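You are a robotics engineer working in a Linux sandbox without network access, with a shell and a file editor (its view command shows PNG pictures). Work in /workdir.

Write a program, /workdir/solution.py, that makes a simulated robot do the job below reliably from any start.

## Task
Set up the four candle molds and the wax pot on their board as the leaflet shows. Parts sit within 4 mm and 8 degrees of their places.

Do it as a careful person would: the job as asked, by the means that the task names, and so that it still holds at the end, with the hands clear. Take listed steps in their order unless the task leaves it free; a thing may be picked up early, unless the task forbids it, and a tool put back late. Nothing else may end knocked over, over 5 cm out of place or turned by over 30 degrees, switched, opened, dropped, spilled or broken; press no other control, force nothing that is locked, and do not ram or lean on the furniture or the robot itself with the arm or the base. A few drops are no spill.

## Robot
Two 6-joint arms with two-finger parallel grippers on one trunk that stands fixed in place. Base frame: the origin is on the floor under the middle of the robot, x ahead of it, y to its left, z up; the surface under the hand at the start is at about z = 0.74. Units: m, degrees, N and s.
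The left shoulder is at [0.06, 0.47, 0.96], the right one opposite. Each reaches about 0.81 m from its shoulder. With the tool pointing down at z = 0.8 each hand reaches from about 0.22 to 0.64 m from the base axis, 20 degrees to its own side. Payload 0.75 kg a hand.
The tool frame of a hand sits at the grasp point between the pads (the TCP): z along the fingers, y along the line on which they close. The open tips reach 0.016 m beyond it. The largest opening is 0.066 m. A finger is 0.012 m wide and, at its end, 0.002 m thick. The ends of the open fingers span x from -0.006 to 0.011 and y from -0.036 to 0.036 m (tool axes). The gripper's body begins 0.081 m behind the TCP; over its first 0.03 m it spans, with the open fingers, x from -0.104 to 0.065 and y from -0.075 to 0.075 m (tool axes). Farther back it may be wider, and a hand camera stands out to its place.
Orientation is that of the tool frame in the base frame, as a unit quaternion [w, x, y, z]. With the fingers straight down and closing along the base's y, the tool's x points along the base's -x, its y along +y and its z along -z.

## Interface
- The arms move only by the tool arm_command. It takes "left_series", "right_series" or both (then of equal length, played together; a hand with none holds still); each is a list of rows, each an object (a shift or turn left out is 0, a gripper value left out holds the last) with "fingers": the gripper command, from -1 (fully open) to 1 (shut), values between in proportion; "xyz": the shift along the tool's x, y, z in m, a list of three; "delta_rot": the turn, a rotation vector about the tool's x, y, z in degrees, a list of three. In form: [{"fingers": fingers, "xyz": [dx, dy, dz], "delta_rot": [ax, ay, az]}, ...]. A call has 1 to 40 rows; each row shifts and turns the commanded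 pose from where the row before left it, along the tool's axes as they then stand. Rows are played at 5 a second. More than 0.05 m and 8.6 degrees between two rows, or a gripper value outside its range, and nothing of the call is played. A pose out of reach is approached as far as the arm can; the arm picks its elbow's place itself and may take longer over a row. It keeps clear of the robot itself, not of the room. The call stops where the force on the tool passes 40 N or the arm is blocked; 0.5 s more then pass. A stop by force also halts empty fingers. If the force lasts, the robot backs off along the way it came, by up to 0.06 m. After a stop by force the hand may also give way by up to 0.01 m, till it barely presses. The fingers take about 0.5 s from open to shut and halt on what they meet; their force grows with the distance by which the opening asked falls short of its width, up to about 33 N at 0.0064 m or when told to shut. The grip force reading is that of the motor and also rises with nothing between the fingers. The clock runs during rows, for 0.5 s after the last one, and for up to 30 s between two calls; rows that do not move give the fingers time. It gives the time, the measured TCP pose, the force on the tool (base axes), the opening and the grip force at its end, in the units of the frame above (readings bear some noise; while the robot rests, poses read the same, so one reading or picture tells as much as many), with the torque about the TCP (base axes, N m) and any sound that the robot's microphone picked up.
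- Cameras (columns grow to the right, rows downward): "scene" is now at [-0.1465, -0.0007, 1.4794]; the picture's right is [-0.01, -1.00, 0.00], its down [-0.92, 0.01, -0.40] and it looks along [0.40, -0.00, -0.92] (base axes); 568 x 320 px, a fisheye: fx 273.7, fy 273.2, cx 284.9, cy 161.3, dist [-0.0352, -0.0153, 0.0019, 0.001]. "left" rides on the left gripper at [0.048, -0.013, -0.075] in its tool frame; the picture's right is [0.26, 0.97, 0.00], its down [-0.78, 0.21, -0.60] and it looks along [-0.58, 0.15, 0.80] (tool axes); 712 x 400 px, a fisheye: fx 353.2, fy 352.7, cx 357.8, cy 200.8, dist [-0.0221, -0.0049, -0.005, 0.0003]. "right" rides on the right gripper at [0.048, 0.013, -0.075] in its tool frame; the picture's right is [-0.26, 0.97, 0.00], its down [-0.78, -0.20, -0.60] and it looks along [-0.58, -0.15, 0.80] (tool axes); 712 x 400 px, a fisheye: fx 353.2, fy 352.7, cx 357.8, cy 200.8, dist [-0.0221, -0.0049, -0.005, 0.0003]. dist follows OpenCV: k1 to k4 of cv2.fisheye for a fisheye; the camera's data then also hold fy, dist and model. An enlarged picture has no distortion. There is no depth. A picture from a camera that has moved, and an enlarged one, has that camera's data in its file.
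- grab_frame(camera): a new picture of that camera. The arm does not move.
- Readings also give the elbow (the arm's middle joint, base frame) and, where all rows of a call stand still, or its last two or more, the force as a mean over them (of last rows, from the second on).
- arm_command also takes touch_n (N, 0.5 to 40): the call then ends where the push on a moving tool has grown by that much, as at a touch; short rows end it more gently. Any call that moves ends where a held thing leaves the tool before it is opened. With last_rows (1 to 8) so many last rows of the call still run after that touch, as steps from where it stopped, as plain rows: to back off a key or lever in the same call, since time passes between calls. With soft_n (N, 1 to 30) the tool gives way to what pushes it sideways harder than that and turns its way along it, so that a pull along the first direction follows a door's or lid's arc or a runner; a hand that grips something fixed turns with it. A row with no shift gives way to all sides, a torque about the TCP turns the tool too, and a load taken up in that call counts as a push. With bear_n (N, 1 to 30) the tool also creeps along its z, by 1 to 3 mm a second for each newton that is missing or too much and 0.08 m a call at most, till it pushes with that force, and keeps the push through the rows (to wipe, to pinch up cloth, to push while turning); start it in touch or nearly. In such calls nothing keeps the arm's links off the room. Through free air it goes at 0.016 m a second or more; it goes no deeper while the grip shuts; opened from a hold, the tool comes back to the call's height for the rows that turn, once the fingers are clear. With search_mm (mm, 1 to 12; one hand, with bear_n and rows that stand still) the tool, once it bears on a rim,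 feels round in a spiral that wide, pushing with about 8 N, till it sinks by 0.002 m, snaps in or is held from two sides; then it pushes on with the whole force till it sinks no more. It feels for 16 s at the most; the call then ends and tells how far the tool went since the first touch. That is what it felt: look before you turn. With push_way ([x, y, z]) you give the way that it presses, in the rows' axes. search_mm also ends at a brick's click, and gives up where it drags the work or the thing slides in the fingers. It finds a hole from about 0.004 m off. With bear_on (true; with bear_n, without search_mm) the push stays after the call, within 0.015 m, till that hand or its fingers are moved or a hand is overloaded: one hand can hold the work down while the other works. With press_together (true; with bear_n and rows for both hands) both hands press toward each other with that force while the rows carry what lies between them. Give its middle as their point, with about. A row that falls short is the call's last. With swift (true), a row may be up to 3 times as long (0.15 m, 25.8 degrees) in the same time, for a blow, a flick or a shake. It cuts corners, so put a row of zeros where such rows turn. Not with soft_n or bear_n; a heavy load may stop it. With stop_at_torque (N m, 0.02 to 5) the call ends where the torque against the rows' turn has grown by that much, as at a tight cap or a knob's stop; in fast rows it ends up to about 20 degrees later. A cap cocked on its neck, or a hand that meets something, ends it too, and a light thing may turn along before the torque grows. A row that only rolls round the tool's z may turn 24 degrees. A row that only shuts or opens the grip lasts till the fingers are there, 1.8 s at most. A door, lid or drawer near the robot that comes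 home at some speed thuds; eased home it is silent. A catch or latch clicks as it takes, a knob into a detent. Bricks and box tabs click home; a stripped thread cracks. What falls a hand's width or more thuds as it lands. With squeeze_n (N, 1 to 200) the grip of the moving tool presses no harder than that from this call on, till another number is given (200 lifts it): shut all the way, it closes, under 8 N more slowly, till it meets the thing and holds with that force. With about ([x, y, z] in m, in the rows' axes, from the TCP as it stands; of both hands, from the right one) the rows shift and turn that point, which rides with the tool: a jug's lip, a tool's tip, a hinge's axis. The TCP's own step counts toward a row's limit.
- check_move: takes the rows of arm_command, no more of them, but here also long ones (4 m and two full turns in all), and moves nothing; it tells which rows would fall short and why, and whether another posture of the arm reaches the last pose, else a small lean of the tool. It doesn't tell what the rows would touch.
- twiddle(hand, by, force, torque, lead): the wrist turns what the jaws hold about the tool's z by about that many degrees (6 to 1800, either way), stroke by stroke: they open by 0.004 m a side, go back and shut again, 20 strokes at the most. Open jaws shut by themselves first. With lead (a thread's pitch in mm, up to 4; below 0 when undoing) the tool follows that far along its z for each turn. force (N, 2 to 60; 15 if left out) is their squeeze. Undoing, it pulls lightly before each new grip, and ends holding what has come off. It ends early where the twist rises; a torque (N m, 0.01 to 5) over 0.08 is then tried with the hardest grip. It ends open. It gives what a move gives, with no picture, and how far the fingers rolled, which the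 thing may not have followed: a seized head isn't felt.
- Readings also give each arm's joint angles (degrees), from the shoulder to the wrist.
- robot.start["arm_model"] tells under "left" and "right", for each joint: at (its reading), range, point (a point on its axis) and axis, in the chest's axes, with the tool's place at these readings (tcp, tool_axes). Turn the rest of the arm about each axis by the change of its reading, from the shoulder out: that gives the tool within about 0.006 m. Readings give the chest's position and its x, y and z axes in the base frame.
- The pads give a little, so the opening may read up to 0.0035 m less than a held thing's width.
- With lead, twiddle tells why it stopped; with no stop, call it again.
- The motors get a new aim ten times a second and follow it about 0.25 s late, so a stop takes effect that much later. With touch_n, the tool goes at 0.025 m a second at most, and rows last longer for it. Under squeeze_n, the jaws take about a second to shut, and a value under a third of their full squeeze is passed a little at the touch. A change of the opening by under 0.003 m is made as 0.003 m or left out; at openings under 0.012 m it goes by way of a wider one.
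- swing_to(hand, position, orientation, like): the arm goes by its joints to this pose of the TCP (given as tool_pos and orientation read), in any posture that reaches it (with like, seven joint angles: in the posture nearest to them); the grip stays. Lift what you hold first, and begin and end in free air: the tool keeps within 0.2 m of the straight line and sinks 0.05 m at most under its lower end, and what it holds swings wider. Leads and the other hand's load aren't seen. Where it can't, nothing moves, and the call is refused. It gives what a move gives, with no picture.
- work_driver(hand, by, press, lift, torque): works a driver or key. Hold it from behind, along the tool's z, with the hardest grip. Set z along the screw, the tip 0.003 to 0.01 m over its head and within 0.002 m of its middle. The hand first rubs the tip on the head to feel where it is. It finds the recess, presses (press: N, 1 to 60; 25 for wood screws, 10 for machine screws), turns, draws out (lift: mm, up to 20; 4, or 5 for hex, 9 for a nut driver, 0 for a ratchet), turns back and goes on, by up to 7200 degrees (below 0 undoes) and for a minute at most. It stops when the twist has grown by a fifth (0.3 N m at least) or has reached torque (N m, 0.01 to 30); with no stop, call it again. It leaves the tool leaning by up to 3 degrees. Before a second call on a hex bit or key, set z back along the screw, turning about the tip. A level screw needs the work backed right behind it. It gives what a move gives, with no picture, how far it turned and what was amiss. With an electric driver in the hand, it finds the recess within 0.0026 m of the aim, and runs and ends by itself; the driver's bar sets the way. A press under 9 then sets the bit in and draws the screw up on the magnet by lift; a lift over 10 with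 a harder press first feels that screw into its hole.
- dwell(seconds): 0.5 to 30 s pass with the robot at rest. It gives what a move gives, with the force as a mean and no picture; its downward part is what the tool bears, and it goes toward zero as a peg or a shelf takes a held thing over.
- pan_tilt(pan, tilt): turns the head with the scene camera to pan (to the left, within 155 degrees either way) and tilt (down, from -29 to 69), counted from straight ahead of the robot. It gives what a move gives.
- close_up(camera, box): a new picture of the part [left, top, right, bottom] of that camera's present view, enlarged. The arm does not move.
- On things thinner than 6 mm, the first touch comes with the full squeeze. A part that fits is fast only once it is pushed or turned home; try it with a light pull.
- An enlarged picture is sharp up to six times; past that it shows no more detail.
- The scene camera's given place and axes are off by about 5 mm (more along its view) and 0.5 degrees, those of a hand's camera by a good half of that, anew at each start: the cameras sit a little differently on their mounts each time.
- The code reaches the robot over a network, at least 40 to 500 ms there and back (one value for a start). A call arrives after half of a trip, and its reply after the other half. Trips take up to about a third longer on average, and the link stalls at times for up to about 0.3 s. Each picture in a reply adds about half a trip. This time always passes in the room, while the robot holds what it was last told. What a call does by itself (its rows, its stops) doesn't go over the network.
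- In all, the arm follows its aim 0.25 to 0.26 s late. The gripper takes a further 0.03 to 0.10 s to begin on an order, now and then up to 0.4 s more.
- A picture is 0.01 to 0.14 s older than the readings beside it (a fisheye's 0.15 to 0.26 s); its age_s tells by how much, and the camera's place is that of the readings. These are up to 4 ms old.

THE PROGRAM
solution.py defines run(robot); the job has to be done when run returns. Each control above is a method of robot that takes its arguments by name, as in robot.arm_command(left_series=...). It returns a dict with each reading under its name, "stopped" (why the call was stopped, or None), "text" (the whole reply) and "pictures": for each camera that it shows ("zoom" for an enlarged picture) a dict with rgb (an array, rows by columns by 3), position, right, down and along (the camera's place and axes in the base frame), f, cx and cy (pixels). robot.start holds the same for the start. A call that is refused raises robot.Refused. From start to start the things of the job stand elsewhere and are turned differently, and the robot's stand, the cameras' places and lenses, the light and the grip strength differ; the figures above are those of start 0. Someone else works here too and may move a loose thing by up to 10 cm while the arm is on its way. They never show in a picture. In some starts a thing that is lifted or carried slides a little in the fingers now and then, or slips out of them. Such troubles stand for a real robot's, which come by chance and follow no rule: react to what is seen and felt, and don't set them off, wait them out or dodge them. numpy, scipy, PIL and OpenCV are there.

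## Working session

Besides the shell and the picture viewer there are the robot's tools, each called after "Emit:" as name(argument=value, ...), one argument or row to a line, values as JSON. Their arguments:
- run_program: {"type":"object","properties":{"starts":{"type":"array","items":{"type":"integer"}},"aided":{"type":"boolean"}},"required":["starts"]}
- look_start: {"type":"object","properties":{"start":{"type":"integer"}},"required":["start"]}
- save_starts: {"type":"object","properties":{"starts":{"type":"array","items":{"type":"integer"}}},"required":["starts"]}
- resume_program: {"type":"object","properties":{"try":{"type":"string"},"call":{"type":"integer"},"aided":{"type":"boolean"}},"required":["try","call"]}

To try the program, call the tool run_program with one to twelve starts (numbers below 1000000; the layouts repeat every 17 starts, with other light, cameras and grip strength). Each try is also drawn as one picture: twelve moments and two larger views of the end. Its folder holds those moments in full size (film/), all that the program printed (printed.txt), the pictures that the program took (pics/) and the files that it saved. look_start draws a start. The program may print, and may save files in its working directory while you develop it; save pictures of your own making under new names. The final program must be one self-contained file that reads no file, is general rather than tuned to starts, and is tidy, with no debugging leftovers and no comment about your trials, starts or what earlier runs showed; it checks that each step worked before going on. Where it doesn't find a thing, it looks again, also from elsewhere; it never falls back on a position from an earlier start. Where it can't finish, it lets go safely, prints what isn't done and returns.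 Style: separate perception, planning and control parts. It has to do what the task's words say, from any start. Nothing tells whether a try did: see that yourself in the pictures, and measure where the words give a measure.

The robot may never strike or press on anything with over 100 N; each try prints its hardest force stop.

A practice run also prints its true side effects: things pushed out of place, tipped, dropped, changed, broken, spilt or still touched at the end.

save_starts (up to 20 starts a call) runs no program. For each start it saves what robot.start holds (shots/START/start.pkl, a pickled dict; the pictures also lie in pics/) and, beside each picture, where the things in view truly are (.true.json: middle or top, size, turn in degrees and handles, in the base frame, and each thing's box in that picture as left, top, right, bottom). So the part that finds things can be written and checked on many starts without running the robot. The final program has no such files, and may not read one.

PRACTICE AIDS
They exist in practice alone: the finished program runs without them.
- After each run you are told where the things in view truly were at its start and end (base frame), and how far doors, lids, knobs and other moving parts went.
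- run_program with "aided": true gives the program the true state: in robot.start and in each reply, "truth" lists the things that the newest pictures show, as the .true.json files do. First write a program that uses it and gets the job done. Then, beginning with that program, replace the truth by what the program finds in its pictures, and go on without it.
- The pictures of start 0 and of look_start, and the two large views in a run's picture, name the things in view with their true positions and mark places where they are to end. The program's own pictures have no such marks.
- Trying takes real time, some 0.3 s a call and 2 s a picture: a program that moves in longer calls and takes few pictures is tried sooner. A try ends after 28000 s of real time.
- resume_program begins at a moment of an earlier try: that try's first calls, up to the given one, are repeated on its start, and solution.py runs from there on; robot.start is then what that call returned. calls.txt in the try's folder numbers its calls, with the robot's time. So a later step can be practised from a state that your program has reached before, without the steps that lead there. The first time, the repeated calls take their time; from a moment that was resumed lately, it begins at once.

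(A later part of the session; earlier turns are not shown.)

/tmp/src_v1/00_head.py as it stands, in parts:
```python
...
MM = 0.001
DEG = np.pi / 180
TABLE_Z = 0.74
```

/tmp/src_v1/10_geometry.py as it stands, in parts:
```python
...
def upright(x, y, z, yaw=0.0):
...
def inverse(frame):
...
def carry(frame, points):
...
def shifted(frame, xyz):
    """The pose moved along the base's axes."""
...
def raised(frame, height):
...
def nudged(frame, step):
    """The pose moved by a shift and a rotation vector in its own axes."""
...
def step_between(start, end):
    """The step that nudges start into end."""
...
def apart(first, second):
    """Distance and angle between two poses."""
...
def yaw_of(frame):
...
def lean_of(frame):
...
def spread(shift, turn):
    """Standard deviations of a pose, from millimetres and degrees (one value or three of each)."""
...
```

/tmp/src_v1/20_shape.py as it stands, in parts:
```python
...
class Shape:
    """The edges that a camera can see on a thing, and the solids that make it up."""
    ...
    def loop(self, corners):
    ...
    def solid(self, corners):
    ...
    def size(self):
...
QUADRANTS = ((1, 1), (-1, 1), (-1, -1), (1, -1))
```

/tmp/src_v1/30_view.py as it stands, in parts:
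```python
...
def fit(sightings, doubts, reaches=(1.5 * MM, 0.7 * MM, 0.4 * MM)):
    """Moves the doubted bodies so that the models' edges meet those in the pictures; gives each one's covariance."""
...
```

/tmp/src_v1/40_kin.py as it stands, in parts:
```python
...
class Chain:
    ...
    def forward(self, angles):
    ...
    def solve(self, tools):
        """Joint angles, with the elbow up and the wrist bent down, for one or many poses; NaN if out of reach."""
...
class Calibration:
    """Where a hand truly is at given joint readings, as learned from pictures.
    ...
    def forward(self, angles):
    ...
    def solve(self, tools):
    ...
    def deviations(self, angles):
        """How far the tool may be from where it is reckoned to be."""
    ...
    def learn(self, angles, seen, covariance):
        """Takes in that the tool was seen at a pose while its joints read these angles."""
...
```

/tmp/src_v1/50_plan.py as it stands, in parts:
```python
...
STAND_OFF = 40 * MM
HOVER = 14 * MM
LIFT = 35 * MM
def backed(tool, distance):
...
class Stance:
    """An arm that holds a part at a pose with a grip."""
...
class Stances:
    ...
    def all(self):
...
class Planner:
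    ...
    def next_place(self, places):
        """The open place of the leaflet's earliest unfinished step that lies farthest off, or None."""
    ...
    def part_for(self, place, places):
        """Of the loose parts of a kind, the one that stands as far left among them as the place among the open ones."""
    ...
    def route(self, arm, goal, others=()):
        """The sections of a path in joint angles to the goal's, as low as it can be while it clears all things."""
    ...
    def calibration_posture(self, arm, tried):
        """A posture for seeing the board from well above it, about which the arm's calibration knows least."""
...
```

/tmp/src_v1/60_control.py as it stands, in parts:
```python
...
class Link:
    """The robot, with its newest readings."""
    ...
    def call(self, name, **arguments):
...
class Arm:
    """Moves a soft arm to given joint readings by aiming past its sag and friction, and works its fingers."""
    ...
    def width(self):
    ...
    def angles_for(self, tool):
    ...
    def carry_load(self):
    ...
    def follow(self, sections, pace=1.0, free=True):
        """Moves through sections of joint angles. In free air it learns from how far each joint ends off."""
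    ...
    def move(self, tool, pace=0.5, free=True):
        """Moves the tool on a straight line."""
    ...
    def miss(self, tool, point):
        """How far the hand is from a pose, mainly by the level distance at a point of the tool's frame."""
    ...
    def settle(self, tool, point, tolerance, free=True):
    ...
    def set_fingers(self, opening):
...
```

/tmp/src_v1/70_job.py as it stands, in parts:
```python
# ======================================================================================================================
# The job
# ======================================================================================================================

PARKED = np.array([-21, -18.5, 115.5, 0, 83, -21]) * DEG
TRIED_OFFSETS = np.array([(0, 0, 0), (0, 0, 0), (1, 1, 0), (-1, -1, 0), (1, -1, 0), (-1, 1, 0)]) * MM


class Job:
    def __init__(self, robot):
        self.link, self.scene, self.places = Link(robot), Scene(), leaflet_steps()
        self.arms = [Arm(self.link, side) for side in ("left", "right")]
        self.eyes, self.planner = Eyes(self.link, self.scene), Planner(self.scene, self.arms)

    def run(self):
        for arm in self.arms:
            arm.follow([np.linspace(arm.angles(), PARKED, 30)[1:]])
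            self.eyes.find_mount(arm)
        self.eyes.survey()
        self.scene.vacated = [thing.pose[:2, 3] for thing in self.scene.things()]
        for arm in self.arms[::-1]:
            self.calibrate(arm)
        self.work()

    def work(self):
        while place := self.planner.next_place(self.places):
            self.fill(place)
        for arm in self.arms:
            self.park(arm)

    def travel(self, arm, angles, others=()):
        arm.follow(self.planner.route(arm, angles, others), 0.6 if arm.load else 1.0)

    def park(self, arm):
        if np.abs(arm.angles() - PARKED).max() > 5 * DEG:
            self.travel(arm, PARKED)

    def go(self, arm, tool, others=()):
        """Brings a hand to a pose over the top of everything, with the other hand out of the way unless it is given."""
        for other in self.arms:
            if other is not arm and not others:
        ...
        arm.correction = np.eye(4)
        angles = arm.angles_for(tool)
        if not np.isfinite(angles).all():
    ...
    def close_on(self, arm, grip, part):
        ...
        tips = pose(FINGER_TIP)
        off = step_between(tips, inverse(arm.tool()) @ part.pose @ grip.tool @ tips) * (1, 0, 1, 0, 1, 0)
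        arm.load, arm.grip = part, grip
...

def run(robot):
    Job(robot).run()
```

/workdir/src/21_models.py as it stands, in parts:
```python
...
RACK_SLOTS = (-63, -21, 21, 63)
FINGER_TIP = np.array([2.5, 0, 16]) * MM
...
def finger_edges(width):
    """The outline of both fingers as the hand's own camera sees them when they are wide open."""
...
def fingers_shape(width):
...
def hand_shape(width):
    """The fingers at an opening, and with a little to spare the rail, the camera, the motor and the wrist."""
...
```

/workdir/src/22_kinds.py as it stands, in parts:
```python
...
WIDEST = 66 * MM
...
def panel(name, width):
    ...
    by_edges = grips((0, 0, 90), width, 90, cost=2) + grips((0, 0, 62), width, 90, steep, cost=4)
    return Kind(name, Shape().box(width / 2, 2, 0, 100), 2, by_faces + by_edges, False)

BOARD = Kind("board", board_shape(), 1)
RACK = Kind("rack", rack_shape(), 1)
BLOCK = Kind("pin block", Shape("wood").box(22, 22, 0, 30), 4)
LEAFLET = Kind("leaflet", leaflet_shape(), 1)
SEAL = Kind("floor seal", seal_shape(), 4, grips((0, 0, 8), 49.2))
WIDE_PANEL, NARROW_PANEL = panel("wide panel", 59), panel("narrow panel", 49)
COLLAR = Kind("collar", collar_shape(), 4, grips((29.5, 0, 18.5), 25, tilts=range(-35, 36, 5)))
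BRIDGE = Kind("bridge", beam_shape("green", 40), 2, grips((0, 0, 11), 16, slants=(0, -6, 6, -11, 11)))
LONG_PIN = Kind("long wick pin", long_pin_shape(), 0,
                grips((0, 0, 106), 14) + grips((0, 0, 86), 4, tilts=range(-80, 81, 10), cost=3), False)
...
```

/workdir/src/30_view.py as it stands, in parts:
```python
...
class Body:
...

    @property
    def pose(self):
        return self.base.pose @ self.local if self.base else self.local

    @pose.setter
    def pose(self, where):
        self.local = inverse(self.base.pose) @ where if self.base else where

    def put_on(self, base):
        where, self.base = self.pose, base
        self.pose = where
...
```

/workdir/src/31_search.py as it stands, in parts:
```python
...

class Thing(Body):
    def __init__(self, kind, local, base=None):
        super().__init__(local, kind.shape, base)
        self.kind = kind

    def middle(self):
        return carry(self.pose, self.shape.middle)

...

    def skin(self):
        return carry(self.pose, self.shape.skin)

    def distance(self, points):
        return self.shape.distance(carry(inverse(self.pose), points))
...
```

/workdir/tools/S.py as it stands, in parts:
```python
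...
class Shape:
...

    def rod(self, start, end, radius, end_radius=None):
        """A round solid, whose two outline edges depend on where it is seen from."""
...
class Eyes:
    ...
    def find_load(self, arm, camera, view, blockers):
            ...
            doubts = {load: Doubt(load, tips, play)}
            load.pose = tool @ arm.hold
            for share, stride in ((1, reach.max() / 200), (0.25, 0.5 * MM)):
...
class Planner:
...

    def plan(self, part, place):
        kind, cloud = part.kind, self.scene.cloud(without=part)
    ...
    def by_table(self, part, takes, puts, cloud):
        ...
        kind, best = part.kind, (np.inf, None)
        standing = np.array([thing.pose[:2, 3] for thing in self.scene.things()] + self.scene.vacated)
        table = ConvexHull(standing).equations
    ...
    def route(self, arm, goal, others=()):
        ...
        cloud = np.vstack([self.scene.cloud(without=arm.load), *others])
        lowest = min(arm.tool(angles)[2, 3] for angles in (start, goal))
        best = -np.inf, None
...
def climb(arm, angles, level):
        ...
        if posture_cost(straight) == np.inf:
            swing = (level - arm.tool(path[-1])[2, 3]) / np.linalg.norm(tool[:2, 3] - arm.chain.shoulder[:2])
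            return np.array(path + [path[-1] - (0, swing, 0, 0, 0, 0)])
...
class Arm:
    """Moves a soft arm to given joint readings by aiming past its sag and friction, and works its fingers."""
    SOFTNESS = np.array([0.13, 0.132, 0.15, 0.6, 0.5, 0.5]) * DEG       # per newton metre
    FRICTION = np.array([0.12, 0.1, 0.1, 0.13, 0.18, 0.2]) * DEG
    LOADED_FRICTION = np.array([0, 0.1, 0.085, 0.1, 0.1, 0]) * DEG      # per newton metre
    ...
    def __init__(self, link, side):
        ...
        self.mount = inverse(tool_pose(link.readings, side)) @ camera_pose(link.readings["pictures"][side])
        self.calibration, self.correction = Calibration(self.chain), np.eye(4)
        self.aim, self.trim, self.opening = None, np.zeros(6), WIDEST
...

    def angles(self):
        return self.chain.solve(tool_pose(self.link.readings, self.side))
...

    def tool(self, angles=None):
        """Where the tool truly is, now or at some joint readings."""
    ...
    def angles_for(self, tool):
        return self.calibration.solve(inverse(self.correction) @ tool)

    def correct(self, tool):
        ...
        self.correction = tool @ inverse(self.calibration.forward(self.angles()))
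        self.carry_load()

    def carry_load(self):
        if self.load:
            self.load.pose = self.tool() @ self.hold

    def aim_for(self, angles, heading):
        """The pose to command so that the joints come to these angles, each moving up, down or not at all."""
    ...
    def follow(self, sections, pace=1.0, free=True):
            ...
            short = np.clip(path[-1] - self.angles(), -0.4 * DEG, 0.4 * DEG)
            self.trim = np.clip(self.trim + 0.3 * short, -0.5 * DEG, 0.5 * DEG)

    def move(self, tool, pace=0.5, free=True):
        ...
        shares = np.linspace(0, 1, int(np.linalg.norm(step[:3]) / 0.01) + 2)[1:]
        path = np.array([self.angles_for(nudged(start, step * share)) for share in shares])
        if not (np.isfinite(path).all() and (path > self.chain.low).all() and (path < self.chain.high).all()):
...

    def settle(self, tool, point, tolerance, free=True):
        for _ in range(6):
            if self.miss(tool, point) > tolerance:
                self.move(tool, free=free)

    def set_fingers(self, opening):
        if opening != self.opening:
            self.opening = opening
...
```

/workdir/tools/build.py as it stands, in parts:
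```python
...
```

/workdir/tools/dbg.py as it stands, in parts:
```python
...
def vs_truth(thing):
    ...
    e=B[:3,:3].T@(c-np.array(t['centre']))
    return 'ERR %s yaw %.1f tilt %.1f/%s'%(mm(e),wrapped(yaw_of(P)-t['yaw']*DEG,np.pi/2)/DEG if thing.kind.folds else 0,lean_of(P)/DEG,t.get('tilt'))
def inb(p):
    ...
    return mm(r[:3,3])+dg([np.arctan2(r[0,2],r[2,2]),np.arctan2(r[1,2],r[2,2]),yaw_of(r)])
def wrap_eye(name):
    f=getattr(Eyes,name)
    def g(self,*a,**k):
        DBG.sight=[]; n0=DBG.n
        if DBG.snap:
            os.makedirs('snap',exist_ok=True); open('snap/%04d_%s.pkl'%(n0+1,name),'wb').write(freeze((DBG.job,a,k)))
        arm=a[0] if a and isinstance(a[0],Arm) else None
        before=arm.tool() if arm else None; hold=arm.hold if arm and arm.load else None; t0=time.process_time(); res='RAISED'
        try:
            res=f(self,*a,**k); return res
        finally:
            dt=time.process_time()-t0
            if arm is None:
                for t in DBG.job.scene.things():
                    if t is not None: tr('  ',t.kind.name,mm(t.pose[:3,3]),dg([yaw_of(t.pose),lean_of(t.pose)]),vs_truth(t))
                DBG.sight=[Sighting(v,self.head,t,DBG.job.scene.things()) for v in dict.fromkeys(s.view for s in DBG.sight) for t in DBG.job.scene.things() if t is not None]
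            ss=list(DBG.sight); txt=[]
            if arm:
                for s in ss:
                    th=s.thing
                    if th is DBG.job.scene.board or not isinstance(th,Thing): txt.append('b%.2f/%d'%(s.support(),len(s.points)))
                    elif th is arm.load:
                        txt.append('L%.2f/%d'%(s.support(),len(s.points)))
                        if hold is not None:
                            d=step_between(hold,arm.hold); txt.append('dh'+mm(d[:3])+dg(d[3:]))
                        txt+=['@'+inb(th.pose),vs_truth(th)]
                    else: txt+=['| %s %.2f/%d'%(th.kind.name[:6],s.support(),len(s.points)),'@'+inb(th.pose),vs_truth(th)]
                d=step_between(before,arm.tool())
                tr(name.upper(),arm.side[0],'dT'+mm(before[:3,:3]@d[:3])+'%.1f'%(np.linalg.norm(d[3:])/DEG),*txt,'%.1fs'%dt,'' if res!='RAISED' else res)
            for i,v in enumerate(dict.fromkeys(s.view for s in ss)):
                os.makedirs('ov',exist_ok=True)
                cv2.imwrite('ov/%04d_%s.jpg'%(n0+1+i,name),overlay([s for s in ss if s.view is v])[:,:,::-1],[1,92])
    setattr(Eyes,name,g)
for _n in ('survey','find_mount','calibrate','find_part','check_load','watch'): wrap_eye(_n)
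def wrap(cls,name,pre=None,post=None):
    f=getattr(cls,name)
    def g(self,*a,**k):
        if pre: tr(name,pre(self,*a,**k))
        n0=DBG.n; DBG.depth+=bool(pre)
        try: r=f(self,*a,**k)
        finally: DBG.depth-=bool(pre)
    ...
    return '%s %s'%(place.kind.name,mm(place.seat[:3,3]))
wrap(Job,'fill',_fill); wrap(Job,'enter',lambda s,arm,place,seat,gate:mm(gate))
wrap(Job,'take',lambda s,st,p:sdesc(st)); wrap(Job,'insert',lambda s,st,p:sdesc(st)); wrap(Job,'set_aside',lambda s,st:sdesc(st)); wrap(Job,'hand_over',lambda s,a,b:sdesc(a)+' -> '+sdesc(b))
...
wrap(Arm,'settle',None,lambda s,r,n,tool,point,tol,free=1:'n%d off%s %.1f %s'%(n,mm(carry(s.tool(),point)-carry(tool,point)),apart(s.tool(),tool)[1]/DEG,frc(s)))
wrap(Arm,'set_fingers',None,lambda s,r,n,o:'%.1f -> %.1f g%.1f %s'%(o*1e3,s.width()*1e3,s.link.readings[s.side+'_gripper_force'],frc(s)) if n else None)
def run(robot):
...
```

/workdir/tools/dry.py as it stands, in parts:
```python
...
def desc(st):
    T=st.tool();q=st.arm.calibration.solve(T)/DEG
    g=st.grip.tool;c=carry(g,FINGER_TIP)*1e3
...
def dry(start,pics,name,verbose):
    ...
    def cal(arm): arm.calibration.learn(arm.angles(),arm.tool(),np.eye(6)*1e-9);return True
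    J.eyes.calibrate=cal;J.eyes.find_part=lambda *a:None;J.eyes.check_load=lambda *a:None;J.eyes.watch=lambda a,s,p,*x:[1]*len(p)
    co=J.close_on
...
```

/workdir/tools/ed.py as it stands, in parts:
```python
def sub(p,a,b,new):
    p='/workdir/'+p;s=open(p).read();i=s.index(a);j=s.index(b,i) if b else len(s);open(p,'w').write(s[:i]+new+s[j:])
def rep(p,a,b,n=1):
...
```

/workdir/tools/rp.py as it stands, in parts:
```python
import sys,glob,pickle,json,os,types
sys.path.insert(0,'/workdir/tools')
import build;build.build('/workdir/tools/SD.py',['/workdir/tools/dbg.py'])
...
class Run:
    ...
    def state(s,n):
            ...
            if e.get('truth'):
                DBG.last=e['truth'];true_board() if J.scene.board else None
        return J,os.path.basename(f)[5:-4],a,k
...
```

```bash
cd /workdir/tools; cat > /tmp/e1.py <<'EOF'
import sys; sys.path.insert(0,'/workdir/tools')
from ed import *
rep(SH,'''    def rod(self, start''','''    def bevelled_box(self, half_x, half_y, height, bevel):
        corners, halves = [], np.array([half_x, half_y, height / 2])
        for axis, side in itertools.product(range(3), (-1, 1)):
            signs = np.insert(np.array(QUADRANTS), axis, side, axis=1)
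            corners.append(signs * (halves - bevel * (np.arange(3) != axis)) + (0, 0, height / 2))
            self.loop(corners[-1])
        return self.solid(np.vstack(corners))

    def rod(self, start''')
rep(KI,'Shape().box(width / 2, 2, 0, 100)','Shape().bevelled_box(width / 2, 2, 100, 0.5)')
rep(SE,'''class Thing(Body):
    def __init__(self, kind, local, base=None):
        super().__init__(local, kind.shape, base)
        self.kind = kind
''','''class Thing(Body):
    """A thing of some kind. While it is lost, its pose is the last one known."""

    def __init__(self, kind, local, base=None, lost=False):
        super().__init__(local, kind.shape, base)
        self.kind, self.lost = kind, lost
''')
open('/workdir/'+EY,'w').write('''# ======================================================================================================================
# Perception: keeping track of the scene
# ======================================================================================================================

INVENTORY = [RACK, BLOCK, POT, SEAL, COLLAR, BRIDGE] + [SHORT_PIN] * 3 + [BAR] * 3 + [MOLD] * 3
PANEL_FACE = np.array(list(itertools.product((-15, 0, 15), (0,), (80, 90)))) * MM
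STRIPS = ((0.16, 0.66), (-0.28, 0.32), (-0.64, -0.14))


class Trouble(Exception):
    """A step didn't work."""


class Scene:
    """What is known of the things on the table."""

    def __init__(self):
        self.board, self.leaflet = Thing(BOARD, np.eye(4), lost=True), Thing(LEAFLET, upright(0.76, 0, TABLE_Z))
        self.all = [self.board, self.leaflet] + [Thing(kind, np.eye(4), lost=True) for kind in INVENTORY]
        self.placed, self.footprints = {}, []

    def things(self):
        return [thing for thing in self.all if not thing.lost and not (isinstance(thing.base, Thing) and thing.base.lost)]

    def lost(self):
        return [thing for thing in self.all if thing.lost]

    def loose(self, kind):
        return [thing for thing in self.things() if thing.kind is kind and thing not in self.placed.values()]

    def seat(self, place):
        return self.board.pose @ place.seat

    def cloud(self, without=None):
        return np.vstack([thing.skin() for thing in self.things() if thing is not without])


class Eyes:
    """Takes pictures and brings the scene and the arms' calibrations up to date with them.

    Once a hand's camera is calibrated, its pose is taken as it is reckoned, and what it sees is moved to match.
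    """

    def __init__(self, link, scene):
        self.link, self.scene, self.head = link, scene, None
        self.lenses = {name: Lens(picture) for name, picture in link.readings["pictures"].items()}

    def view(self, name, camera, points, margin):
        box = self.lenses[name].box_round(carry(inverse(camera.pose), points), margin)
        return View(self.link.call("close_up", camera=name, box=box)["pictures"]["zoom"], camera)

    def hand_view(self, arm, points, margin):
        """A picture of the points from a hand's camera, and all that may hide something in it."""
        camera = Body(arm.pose @ arm.mount)
        fingers = Body(inverse(arm.mount), fingers_shape(round(arm.width(), 3)), camera)
        return self.view(arm.side, camera, points, margin), [*self.scene.things(), fingers]

    def survey(self):
        """Looks for all lost things from the head."""
        first = self.head is None
        if first:
            self.link.call("pan_tilt", pan=0, tilt=50)
            self.head = Body(camera_pose(self.link.call("grab_frame", camera="scene")["pictures"]["scene"]))
        views = [self.view("scene", self.head, np.array(list(itertools.product((0.24, 0.78), ys, (0.74, 0.8)))), 0)
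                 for ys in STRIPS]
        if self.scene.board.lost:
            self.find_board(views, first)
        if first:
            self.find_leaflet(views[1])
        self.find_lost(views)

    def find_board(self, views, with_head):
        board = self.scene.board
        for found in search(views[1:2], BOARD, 1, []):
            board.pose = found.pose
        doubts = {board: sliding(board, 20, 5)}
        if with_head:
            doubts[self.head] = Doubt(self.head, self.head.pose, spread((4, 4, 7), 0.5))
        sightings = [Sighting(view, board, self.scene.placed.values()) for view in views]
        fit(sightings, doubts, (4 * MM, 2 * MM, 1 * MM))
        board.lost = sightings[1].merit() < 0.3

    def find_leaflet(self, view):
        leaflet = self.scene.leaflet
        sighting = Sighting(view, leaflet)
        leaflet.pose = sighting.sweep(leaflet.pose, spread((160, 250, 0), (0, 0, 30)), 8 * MM, 30000) @ leaflet.pose
        fit([sighting], {leaflet: sliding(leaflet, 20, 5)}, (10 * MM, 5 * MM, 3 * MM))

    def find_lost(self, views):
        scene = self.scene
        for kind in dict.fromkeys(thing.kind for thing in scene.lost() if thing is not scene.board):
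            lost = [thing for thing in scene.lost() if thing.kind is kind]
            for thing, (found, merit) in zip(lost, search(views, kind, len(lost), scene.things()).items()):
                if merit > 0.3:
                    thing.base, thing.local, thing.lost = None, found.pose, False
                    scene.footprints.append(thing.pose[:2, 3])
                    self.fill_holder(views, thing)

    def fill_holder(self, views, holder):
        """Adds the long pin to its block and the panels to their rack; the narrow panels are the dark ones."""
        known = {thing.kind for thing in self.scene.all}
        if holder.kind is BLOCK and LONG_PIN not in known:
            self.scene.all.append(Thing(LONG_PIN, pose((0, 0, 4 * MM)), holder))
        if holder.kind is RACK and WIDE_PANEL not in known:
            slots = sorted((pose((0, y * MM, 4 * MM)) for y in RACK_SLOTS),
                           key=lambda slot: brightness(views, carry(holder.pose @ slot, PANEL_FACE)))
            self.scene.all += [Thing(kind, slot, holder) for kind, slot in zip([NARROW_PANEL] * 2 + [WIDE_PANEL] * 2, slots)]

    def find_mount(self, arm):
        """Measures where the hand's camera sits, from how it sees the open fingers."""
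        camera, fingers = Body(arm.mount), Body(np.eye(4), finger_edges(WIDEST))
        sighting = Sighting(self.view(arm.side, camera, fingers.shape.points[::8] * (1, 0.5, 1), 200), fingers)
        doubts = {camera: Doubt(camera, camera.pose, spread(3, 0.3))}
        camera.pose = inverse(sighting.sweep(np.eye(4), spread(9, 0))) @ camera.pose
        fit([sighting], doubts, (1 * MM, 0.5 * MM, 0.3 * MM))
        if sighting.support() < 0.8:
            raise Trouble(f"the {arm.side} camera doesn't see its fingers")
        arm.mount = camera.pose

    def calibrate(self, arm):
        """Learns from a look at the board, if that shows it well, how far the arm's readings are off."""
        board = self.scene.board
        view, blockers = self.hand_view(arm, carry(board.pose, board.shape.points[::20]), 200)
        camera, sighting = view.camera, Sighting(view, board, blockers)
        turn = np.clip(3 * np.linalg.norm(arm.calibration.deviations(arm.angles())[3:]) / DEG, 2.5, 9)
        camera.pose = inverse(sighting.sweep(camera.pose, spread(0, turn), 3 * MM, 30000)) @ camera.pose
        sighting.pick_edges()
        if len(sighting.points) > 100:
            pivot = pose(carry(board.pose, sighting.points.mean(axis=0)))
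            camera.pose = inverse(sighting.sweep(pivot, spread((9, 9, 12), (2, 2, 1)), 1 * MM, 30000)) @ camera.pose
            covariance = fit([sighting], {camera: Doubt(camera, camera.pose, spread(15, 4))},
                             (3 * MM, 2 * MM, 1.2 * MM, 0.7 * MM, 0.4 * MM))[camera]
            if sighting.support() > 0.7:
                to_tool = step_transfer(inverse(arm.mount))
                arm.calibration.learn(arm.angles(), camera.pose @ inverse(arm.mount), to_tool @ covariance @ to_tool.T)

    def find_base(self, view, blockers, base, spot):
        """Finds the board or a holder near its known pose, if enough of it is in the picture."""
        known, base.pose = base.pose, upright(*base.pose[:2, 3], TABLE_Z, yaw_of(base.pose))
        sighting = Sighting(view, base, blockers)
        play = spread((4, 4, 1.2), (0.3, 0.3, 0.8)) if base.kind is BOARD else spread((10, 10, 1.2), (0.3, 0.3, 6))
        if len(sighting.points) < 60:
            base.pose = known
        elif sighting.find(pose(spot), play) < 0.35:
            base.lost = True
            raise Trouble(f"the {base.kind.name} isn't where it was")

    def find_part(self, arm, part):
        """Finds a part near its known pose, from the hand that is to take it."""
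        holder = part.base if isinstance(part.base, Thing) else None
        shown = [part, holder] if holder and holder.kind is not BOARD else [part]
        view, blockers = self.hand_view(arm, np.vstack([thing.corners() for thing in shown]), 60 / len(shown) ** 2)
        if holder:
            self.find_base(view, blockers, holder, part.pose[:3, 3])
            pivot, play = part.pose, spread((7 if holder.kind is RACK else 1.5, 1.5, 0.4), (3, 3 if holder.kind is BLOCK else 0.5, 1))
        elif part.base:
            pivot, play = pose(part.middle()), spread(5, 3)
        else:
            pivot, play = pose(part.pose[:3, 3]), spread((14, 14, 1.2), (0.3, 0.3, 10 if part.kind.folds else 0))
        if Sighting(view, part, blockers).find(pivot, play) < 0.4:
            part.lost = not part.base or bool(holder)
            raise Trouble(f"the {part.kind.name} isn't where it was")

    def find_load(self, arm, view, blockers):
        """Finds how the part sits in the fingers: much as it was taken hold of, unless it has plainly slid."""
        load, before, trials = arm.load, arm.load.local, []
        for play in (spread((2, 0.7, 1.5), (2, 6, 2.5)), spread((8, 0.7, 14), (2, 25, 2.5))):
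            load.local = arm.first_hold
            trials.append((Sighting(view, load, blockers).find(arm.pose @ pose(FINGER_TIP), play), load.local))
        slid = trials[1][0] > trials[0][0] + 0.12
        support, load.local = trials[slid]
        if support < 0.35:
            load.local = before
            raise Trouble(f"the {load.kind.name} isn't in the hand as it should be")
        if slid:
            arm.first_hold = load.local

    def check_load(self, arm):
        self.find_load(arm, *self.hand_view(arm, arm.load.corners(), 50))

    def watch(self, arm, base, spot, guides, free):
        """Finds a base round a spot, the parts that are in the given places on it, and how a free load is held."""
        parts = [self.scene.placed[guide] for guide in guides]
        points = np.vstack([spot + np.array(list(itertools.product((-0.06, 0.06), (-0.06, 0.06), (0,)))),
                            *(part.corners() for part in (*parts, arm.load))])
        view, blockers = self.hand_view(arm, points, 25)
        if free:
            self.find_load(arm, view, blockers)
        self.find_base(view, blockers, base, spot)
        for part in parts:
            before = part.local
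            if Sighting(view, part, blockers).find(part.pose, spread((1.5, 1.5, 0.5), (2, 2, 3))) < 0.4:
                part.local = before

    def is_seated(self, arm, part, seat):
        """Finds a part that has just been let go at a seat on its base, and tells whether it sits there."""
        spot = (part.base.pose @ seat)[:3, 3]
        part.local = seat
        view, blockers = self.hand_view(arm, np.vstack([part.corners(), spot + 0.05 * np.c_[QUADRANTS, [0] * 4]]), 25)
        self.find_base(view, blockers, part.base, spot)
        support = Sighting(view, part, blockers).find(part.pose, spread((2, 2, 1), (3, 3, 5)))
        distance, angle = apart(part.local, seat)
        return support > 0.4 and distance < 3.5 * MM and angle < 7 * DEG


def brightness(views, points):
    view = max(views, key=lambda view: view.contains(carry(inverse(view.camera.pose), points)).sum())
    return np.median(sample(view.rgb, view.project(carry(inverse(view.camera.pose), points))[None]).mean(axis=2))
''')

# control
sub(CO,'    SOFTNESS =','    FRICTION =','    SOFTNESS = np.array([0.13, 0.155, 0.135, 0.6, 0.5, 0.5]) * DEG      # per newton metre\n')
sub(CO,'        self.calibration, self.correction =','    def angles(self)','''        self.calibration, self.aim, self.trim, self.opening = Calibration(self.chain), None, np.zeros(6), WIDEST
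        self.load = self.grip = self.first_hold = None

''')
sub(CO,'    def tool(self, angles=None)','    def aim_for','''    @property
    def pose(self):
        """Where the tool truly is."""
        return self.calibration.forward(self.angles())

    def pose_for(self, where):
        """The tool's pose that brings its load to this one."""
        return where @ inverse(self.load.local)

''')
rep(CO,'            self.carry_load()\n','')
rep(CO,'self.trim + 0.3 * short','self.trim + 0.1 * short')
rep(CO,'self.tool()','self.pose',0)
rep(CO,'self.angles_for(','self.calibration.solve(')
sub(CO,'    def settle(','    def set_fingers','''    def settle(self, tool, point, tolerance, free=True):
        """Repeats the move to a pose till the hand is near enough, asking a little less each time."""
        for attempt in range(10):
            if self.miss(tool, point) > tolerance + attempt * 0.1 * MM:
                self.move(tool, free=free)

''')

# planning
rep(PL,' + self.scene.vacated)',' + self.scene.footprints)')
rep(PL,'''        standing = np.array([thing.pose[:2, 3] for thing in self.scene.things()] + self.scene.footprints)
        table = ConvexHull(standing).equations
''','''        table = ConvexHull([self.scene.leaflet.pose[:2, 3], *self.scene.footprints]).equations
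''')
rep(PL,'arm.tool(angles)','arm.calibration.forward(angles)',0)
rep(PL,'arm.tool(path[-1])','arm.calibration.forward(path[-1])')
rep(PL,'arm.angles_for(','arm.calibration.solve(')
rep(PL,'tool @ arm.hold','tool @ arm.load.local')
EOF
python3 /tmp/e1.py; python3 - <<'EOF'
open('/workdir/src/70_job.py','w').write('''# ======================================================================================================================
# The job
# ======================================================================================================================

PARKED = np.array([-21, -18.5, 115.5, 0, 83, -21]) * DEG
TRIED_OFFSETS = np.array([(0, 0, 0), (0, 0, 0), (1, 1, 0), (-1, -1, 0), (1, -1, 0), (-1, 1, 0)]) * MM
MOST_SETBACKS = 6


class Job:
    def __init__(self, robot):
        self.link, self.scene, self.places = Link(robot), Scene(), leaflet_steps()
        self.arms = [Arm(self.link, side) for side in ("left", "right")]
        self.eyes, self.planner = Eyes(self.link, self.scene), Planner(self.scene, self.arms)

    def run(self):
        for arm in self.arms:
            arm.follow([np.linspace(arm.angles(), PARKED, 30)[1:]])
            self.eyes.find_mount(arm)
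        self.eyes.survey()
        for arm in self.arms[::-1]:
            self.calibrate(arm)
        self.work()

    def work(self):
        setbacks = 0
        while (place := self.planner.next_place(self.places)) and setbacks < MOST_SETBACKS:
            try:
                self.fill(place)
            except Trouble as trouble:
                print(f"Setback: {trouble}")
                setbacks += 1
                self.recover()
        for arm in self.arms:
            self.park(arm)

    def recover(self):
        for arm in self.arms:
            if arm.load and arm.width() < 1.5 * MM:
                arm.load.put_on(None)
                arm.load.lost, arm.load = True, None
            if arm.load:
                raise Trouble("still loaded")
            if np.abs(arm.angles() - PARKED).max() > 5 * DEG:
                arm.move(backed(arm.pose, 30 * MM))
                self.park(arm)
        self.eyes.survey()
        if self.scene.lost():
            raise Trouble("still lost")

    def travel(self, arm, angles, others=()):
        arm.follow(self.planner.route(arm, angles, others), 0.6 if arm.load else 1.0)

    def park(self, arm):
        if np.abs(arm.angles() - PARKED).max() > 5 * DEG:
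            self.travel(arm, PARKED)

    def go(self, arm, tool, others=()):
        """Brings a hand to a pose over the top of everything, with the other hand out of the way unless it is given."""
        for other in self.arms:
            if other is not arm and not others:
                self.park(other)
        angles = arm.calibration.solve(tool)
        if not np.isfinite(angles).all():
            raise Trouble(f"the {arm.side} arm doesn't reach there")
        self.travel(arm, angles, others)

    def calibrate(self, arm):
        tried = []
        while len(arm.calibration.samples) < 5:
            if len(tried) == 10:
                raise Trouble(f"the {arm.side} camera doesn't find the board")
            tried.append(self.planner.calibration_posture(arm, tried))
            self.go(arm, arm.calibration.forward(tried[-1]))
            self.eyes.calibrate(arm)

    def fill(self, place):
        part = self.planner.part_for(place, self.places)
        plan = self.planner.plan(part, place)
        seat = inverse(self.scene.board.pose) @ plan.put.where
        self.take(plan.take, part)
        if plan.meeting:
            self.hand_over(*plan.meeting)
        if plan.arrives:
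            self.insert(plan.put.arm, self.scene.board, seat, place.gates)
            self.scene.placed[place] = part
        else:
            self.set_aside(plan.put.arm, plan.put.where)

    def close_on(self, arm, grip, part):
        """Goes in from the stand-off and shuts the fingers on the part, which they centre and square up."""
        tool, tips = part.pose @ grip.tool, pose(FINGER_TIP)
        arm.settle(backed(tool, STAND_OFF / 2), FINGER_TIP, 1.2 * MM)
        arm.move(tool, 0.3)
        arm.settle(tool, FINGER_TIP, 0.8 * MM)
        arm.set_fingers(0.0)
        if not max(1.5 * MM, grip.width - 4.5 * MM) < arm.width() < grip.width + 2.5 * MM:
            arm.set_fingers(grip.opening)
            raise Trouble(f"the fingers missed the {part.kind.name}")
        off = step_between(tips, inverse(arm.pose) @ tool @ tips) * (1, 0, 1, 0, 1, 0)
        arm.load, arm.grip, arm.first_hold = part, grip, nudged(tips, off) @ inverse(grip.tool @ tips)
        part.base, part.local = arm, arm.first_hold

    def take(self, stance, part):
        arm, part.pose = stance.arm, stance.where
        arm.set_fingers(stance.grip.opening)
        self.go(arm, backed(stance.tool(), STAND_OFF))
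        self.eyes.find_part(arm, part)
        self.close_on(arm, stance.grip, part)
        arm.move(raised(arm.pose, LIFT), 0.25, free=False)
        self.eyes.check_load(arm)

    def let_go(self, arm):
        arm.load = None
        arm.set_fingers(arm.grip.opening)
        arm.move(backed(arm.pose, STAND_OFF), 0.4)

    def hand_over(self, giving, taking):
        giver, taker, part = giving.arm, taking.arm, giving.arm.load
        self.go(giver, giver.pose_for(giving.where))
        self.eyes.check_load(giver)
        giver.first_hold = part.local = part.local @ inverse(giving.where) @ taking.where
        taker.set_fingers(taking.grip.opening)
        self.go(taker, backed(part.pose @ taking.grip.tool, STAND_OFF), [giver.skin()])
        self.eyes.find_part(taker, part)
        self.close_on(taker, taking.grip, part)
        self.let_go(giver)
        giver.move(backed(giver.pose, STAND_OFF))
        self.travel(giver, PARKED, [taker.skin()])
        self.eyes.check_load(taker)

    def set_aside(self, arm, where):
        part = arm.load
        self.go(arm, arm.pose_for(raised(where, HOVER)))
        self.eyes.check_load(arm)
        self.lower(arm, where, -3 * MM)
        part.base, part.local = None, upright(*part.pose[:2, 3], TABLE_Z, yaw_of(part.pose))
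        self.let_go(arm)

    def lower(self, arm, seat, height):
        """Lowers the load to a height above a seat in growing strides, unless it is held up; gives the height reached."""
        aimed, stride = arm.load.pose[2, 3] - seat[2, 3], 8 * MM
        while aimed > height:
            aimed, stride = aimed - stride if aimed - stride > height + 2 * MM else height, min(stride + 2 * MM, 16 * MM)
            arm.move(arm.pose_for(raised(seat, aimed)), 0.2, free=False)
            if arm.load.pose[2, 3] - seat[2, 3] > aimed + 3.5 * MM:
                break
        return arm.load.pose[2, 3] - seat[2, 3]

    def line_up(self, arm, base, seat, gates, gate, offset):
        """Brings the load's foot just above a gate, and gives the seat as it has to be aimed for there."""
        free = gate == max(gates)
        for _ in range(3):
            self.eyes.watch(arm, base, raised(base.pose @ seat, gate)[:3, 3], gates[gate], free)
            goal = base.pose @ shifted(seat, self.planner.guides_offset(gates[gate]) + offset)
            tool, foot = arm.pose_for(raised(goal, gate + 3 * MM)), arm.load.local[:3, 3]
            near = arm.miss(tool, foot) < 2.5 * MM or not free
            arm.settle(tool, foot, (0.6 if near else 1.5) * MM, free)
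            if near:
                break
        return goal

    def pass_gate(self, arm, base, seat, gates, gate):
        """Lowers the load through a gate to the next one or to its seat, trying to each side where it is held up."""
        end = max((other + 3 * MM for other in gates if other < gate), default=0)
        for attempt, offset in enumerate(TRIED_OFFSETS):
            goal = self.line_up(arm, base, seat, gates, gate, offset)
            if self.lower(arm, goal, end or -2.5 * MM) < end + (2.2 + 0.3 * attempt) * MM:
                return
            arm.move(arm.pose_for(raised(goal, gate + 4 * MM)), free=False)
        raise Trouble(f"the {arm.load.kind.name} doesn't go in")

    def insert(self, arm, base, seat, gates):
        part = arm.load
        self.go(arm, arm.pose_for(raised(base.pose @ seat, max(gates) + HOVER)))
        for gate in sorted(gates, reverse=True):
            self.pass_gate(arm, base, seat, gates, gate)
        part.put_on(base)
        self.let_go(arm)
        if not self.eyes.is_seated(arm, part, seat):
            print(f"the {part.kind.name} doesn't sit in its place")


def run(robot):
    Job(robot).run()
''')
EOF
cat > /tmp/e2.py <<'EOF'
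import sys; sys.path.insert(0,'/workdir/tools')
from ed import *
rep(PL,'''    def plan(self, part, place):''','''    def guides_offset(self, guides):
        """How far the tops of the parts in the given places stand aside from where they belong, on the board."""
        offsets = [np.zeros(3)] * (not guides)
        for guide in guides:
            top = (0, 0, guide.kind.shape.size[2])
            offsets.append(carry(self.scene.placed[guide].local, top) - carry(guide.seat, top))
        return np.mean(offsets, axis=0) * (1, 1, 0)

    def plan(self, part, place):''')
rep(CO,'''    def pose_for(self''','''    def skin(self):
        return carry(self.pose, hand_shape(round(max(self.width(), self.opening) + 10 * MM, 3)).skin)

    def pose_for(self''')
# debug harness
sub(DB,'def wrap_eye(name)','def wrap(cls','''def wrap_eye(name):
    f=getattr(Eyes,name)
    def g(self,*a,**k):
        DBG.sight=[]; n0=DBG.n; sc=DBG.job.scene
        if DBG.snap:
            os.makedirs('snap',exist_ok=True); open('snap/%04d_%s.pkl'%(n0+1,name),'wb').write(freeze((DBG.job,a,k)))
        arm=a[0] if a and isinstance(a[0],Arm) else None
        before={t:t.pose for t in sc.all}; lost=sc.lost(); hold=arm.load.local if arm and arm.load else None; t0=time.process_time(); res='RAISED'; tool=arm.pose if arm else None
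        try:
            res=f(self,*a,**k); return res
        finally:
            dt=time.process_time()-t0
            if lost:
                for t in sc.all:
                    if t in lost or t not in before: tr('  ',t.kind.name,'LOST' if t.lost else mm(t.pose[:3,3])+dg([yaw_of(t.pose),lean_of(t.pose)])+' '+vs_truth(t))
            if arm is None:
                DBG.sight=[Sighting(v,t,sc.things()) for v in dict.fromkeys(s.view for s in list(DBG.sight)) for t in sc.things()]
                tr(name.upper(),'%.1fs'%dt)
            ss=list({(id(s.view),id(s.thing)):s for s in DBG.sight}.values()); txt=[]
            if arm:
                for s in ss:
                    th=s.thing
                    if not isinstance(th,Thing): txt.append('b%.2f/%d'%(s.support(),len(s.points)))
                    elif th not in before: continue
                    elif th.kind in (BOARD,RACK,BLOCK):
                        c=carry(inverse(before[th]),arm.pose[:3,3])*(1,1,0)
                        txt.append('%s%.2f/%d'%(th.kind.name[0],s.support(),len(s.points))+mm(carry(th.pose,c)-carry(before[th],c)))
                    elif th is arm.load:
                        d=step_between(hold,th.local)
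                        txt+=['L%.2f/%d'%(s.support(),len(s.points)),'dh'+mm(d[:3])+dg(d[3:]),'@'+inb(th.pose),vs_truth(th)]
                    else: txt+=['| %s %.2f/%d'%(th.kind.name[:6],s.support(),len(s.points)),'@'+inb(th.pose),vs_truth(th)]
                if name=='calibrate':
                    d=step_between(tool,arm.pose); txt.append('dT'+mm(d[:3])+'%.1f'%(np.linalg.norm(d[3:])/DEG))
                tr(name.upper(),arm.side[0],*txt,'%.1fs'%dt,'' if res is None else res)
            for i,v in enumerate(dict.fromkeys(s.view for s in ss)):
                os.makedirs('ov',exist_ok=True)
                cv2.imwrite('ov/%04d_%s.jpg'%(n0+1+i,name),overlay([s for s in ss if s.view is v and (s.thing in sc.all or not isinstance(s.thing,Thing))] or ss[:1])[:,:,::-1],[1,92])
    setattr(Eyes,name,g)
for _n in ('survey','find_mount','calibrate','find_part','check_load','watch','is_seated'): wrap_eye(_n)
''')
sub(DB,"wrap(Job,'fill'","wrap(Arm,'set_fingers'","""wrap(Job,'fill',_fill); wrap(Job,'pass_gate',lambda s,arm,base,seat,gates,gate:mm(gate)); wrap(Job,'recover',lambda s,*a:'')
wrap(Job,'take',lambda s,st,p:sdesc(st)); wrap(Job,'insert',lambda s,arm,base,seat,g:sdesc(Stance(arm,arm.grip,base.pose@seat,0))); wrap(Job,'set_aside',lambda s,arm,w:sdesc(Stance(arm,arm.grip,w,0))); wrap(Job,'hand_over',lambda s,a,b:sdesc(a)+' -> '+sdesc(b))
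wrap(Job,'lower',None,lambda s,r,n,arm,goal,h:'n%d to %.1f off%s @%s %s %s'%(n,h*1e3,mm(arm.load.pose[:3,3]-goal[:3,3]),inb(arm.load.pose),frc(arm),vs_truth(arm.load) if 0 else ''))
wrap(Arm,'settle',None,lambda s,r,n,tool,point,tol,free=1:'n%d off%s %.1f %s'%(n,mm(carry(s.pose,point)-carry(tool,point)),apart(s.pose,tool)[1]/DEG,frc(s)))
""")
rep(DB,"def run(robot):","""_print=print
def print(*a):
    _print(*a)
    if DBG.out: tr('PRINT',*a)
def run(robot):""")
rep(DB,"return 'ERR %s yaw","if np.linalg.norm(e)>0.04: return ''\n    return 'ERR %s yaw")
rep('tools/dry.py',"arm.tool()","arm.pose")
rep('tools/dry.py',"J.eyes.watch=lambda a,s,p,*x:[1]*len(p)","J.eyes.watch=lambda *x:None;J.eyes.is_seated=lambda a,p,s:setattr(p,'local',s) or True")
rep('tools/rp.py',"true_board() if J.scene.board else None","true_board()")
EOF
python3 /tmp/e2.py; python3 build.py; export OMP_NUM_THREADS=1 OPENBLAS_NUM_THREADS=1; python3 dry.py 0 17 21 2>&1 | tail -30
```

```text
During handling of the above exception, another exception occurred:

Traceback (most recent call last):
  File "/workdir/tools/dry.py", line 54, in <module>
    L=load('../runs/013_start%d'%st);dry(L['start'],[l['pic'] for l in L['log'][:4]],st,int(sys.argv[1]))
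                                     ~~~^^^^^^^^^^^^^^^^^^^^^^^^^^^^^^^^^^^^^^^^^^^^^^^^^^^^^^^^^^^^^^^^^
  File "/workdir/tools/dry.py", line 48, in dry
    try: J.run()
         ~~~~~^^
  File "/workdir/tools/S.py", line 1653, in run
    self.work()
    ~~~~~~~~~^^
  File "/workdir/tools/S.py", line 1663, in work
    self.recover()
    ~~~~~~~~~~~~^^
  File "/workdir/tools/S.py", line 1677, in recover
    self.eyes.survey()
    ~~~~~~~~~~~~~~~~^^
  File "/workdir/tools/S.py", line 962, in survey
    views = [self.view("scene", self.head, np.array(list(itertools.product((0.24, 0.78), ys, (0.74, 0.8)))), 0)
             ~~~~~~~~~^^^^^^^^^^^^^^^^^^^^^^^^^^^^^^^^^^^^^^^^^^^^^^^^^^^^^^^^^^^^^^^^^^^^^^^^^^^^^^^^^^^^^^^^^
  File "/workdir/tools/S.py", line 948, in view
    return View(self.link.call("close_up", camera=name, box=box)["pictures"]["zoom"], camera)
                ~~~~~~~~~~~~~~^^^^^^^^^^^^^^^^^^^^^^^^^^^^^^^^^^
  File "/workdir/tools/S.py", line 1511, in call
    reply = getattr(self.robot, name)(**arguments)
  File "/workdir/tools/dry.py", line 29, in close_up
    def close_up(s,camera,box): return {'pictures':{'zoom':s.pics.pop(0)}}
                                                           ~~~~~~~~~~^^^
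IndexError: pop from empty list
```

```bash
cd /workdir/tools; ls ../runs | tr '\n' ' '; cat > sv.py <<'EOF'
from dry import *
import S
merits=[]
_s=S.search
def srch(*a,**k):
    r=_s(*a,**k); merits.extend((t.kind.name,m) for t,m in r.items()); return r
S.search=srch
TN={'board':'mold board','wide panel':'side panel','narrow panel':'side panel','collar':'clamp collar','bridge':'long bridge'}
for st in map(int,sys.argv[1:]):
    L=load('../runs/013_start%d'%st);f=Fake(L['start'],[l['pic'] for l in L['log'][:4]]);J=Job(f);merits.clear();t=time.time()
    J.eyes.survey();tr=L['start'].get('truth') or []
    errs=[]
    for th in J.scene.things():
        c=th.middle();ts=[x for x in tr if x['name']==TN.get(th.kind.name,th.kind.name)]
        if ts: errs.append((min(np.linalg.norm((np.array(x['centre'])-c)[:2]) for x in ts)*1e3,th.kind.name))
    print(st,'%.0fs'%(time.time()-t),'lost',[t.kind.name for t in J.scene.lost()],' '.join('%s%.2f'%(n[:2],m) for n,m in merits),[(round(e),n) for e,n in sorted(errs)[-3:]],(J.scene.leaflet.pose[:2,3]*1e3).round())
EOF
export OMP_NUM_THREADS=1 OPENBLAS_NUM_THREADS=1; python3 sv.py 17 20 21 22 23 24 25 26 28 29
```

```text
002_start1 003_start1 004_start1 005_start1 006_start1 007_start1 008_start10 008_start13 009_start1 010_start1 011_start1 011_start18 011_start35 011_start52 011_start69 011_start86 012_start1 013_start17 013_start19 013_start20 013_start21 013_start22 013_start23 013_start24 013_start25 013_start26 013_start28 013_start29 013_start32 014_start17 015_start17 016_start17 016_start34 016_start51 017_start17 017_start34 018_start17 019_start17 019_start34 019_start51 020_start17 021_start17 021_start18 021_start22 021_start34 021_start35 021_start39 022_start17 17 12s lost [] bo0.87 ra0.57 pi0.81 wa0.76 fl0.81 co0.65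 br0.68 sh0.81 sh0.80 sh0.78 wi0.77 wi0.75 wi0.75 vo0.75 vo0.73 vo0.68 [] [645.  58.]
20 11s lost [] bo0.88 ra0.49 pi0.82 wa0.74 fl0.78 co0.64 br0.76 sh0.81 sh0.80 sh0.80 wi0.76 wi0.74 wi0.70 vo0.75 vo0.68 vo0.66 [] [648. -51.]
21 10s lost [] bo0.83 ra0.60 pi0.81 wa0.76 fl0.82 co0.58 br0.79 sh0.80 sh0.79 sh0.79 wi0.77 wi0.75 wi0.72 vo0.69 vo0.68 vo0.67 [] [ 745. -105.]
22 12s lost [] bo0.81 ra0.55 pi0.81 wa0.75 fl0.80 co0.58 br0.72 sh0.82 sh0.78 sh0.68 wi0.75 wi0.73 wi0.70 vo0.68 vo0.67 vo0.63 [] [685. -74.]
23 12s lost [] bo0.82 ra0.57 pi0.81 wa0.77 fl0.81 co0.62 br0.77 sh0.81 sh0.74 sh0.74 wi0.73 wi0.73 wi0.70 vo0.68 vo0.68 vo0.66 [] [753. -26.]
24 11s lost [] bo0.87 ra0.57 pi0.81 wa0.78 fl0.81 co0.61 br0.72 sh0.80 sh0.79 sh0.73 wi0.78 wi0.73 wi0.71 vo0.70 vo0.67 vo0.66 [] [ 753. -143.]
25 11s lost [] bo0.87 ra0.60 pi0.78 wa0.75 fl0.79 co0.62 br0.78 sh0.81 sh0.80 sh0.80 wi0.76 wi0.75 wi0.73 vo0.77 vo0.71 vo0.70 [] [684.  21.]
26 11s lost [] bo0.85 ra0.65 pi0.78 wa0.74 fl0.79 co0.62 br0.80 sh0.81 sh0.81 sh0.76 wi0.77 wi0.74 wi0.73 vo0.72 vo0.68 vo0.58 [] [683. -93.]
28 13s lost [] bo0.86 ra0.59 pi0.81 wa0.77 fl0.81 co0.60 br0.71 sh0.82 sh0.81 sh0.80 wi0.75 wi0.74 wi0.71 vo0.71 vo0.67 vo0.65 [] [717. 131.]
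29 11s lost [] bo0.86 ra0.58 pi0.79 wa0.74 fl0.81 co0.59 br0.72 sh0.81 sh0.80 sh0.77 wi0.73 wi0.72 wi0.70 vo0.68 vo0.64 vo0.62 [] [ 721. -156.]
```

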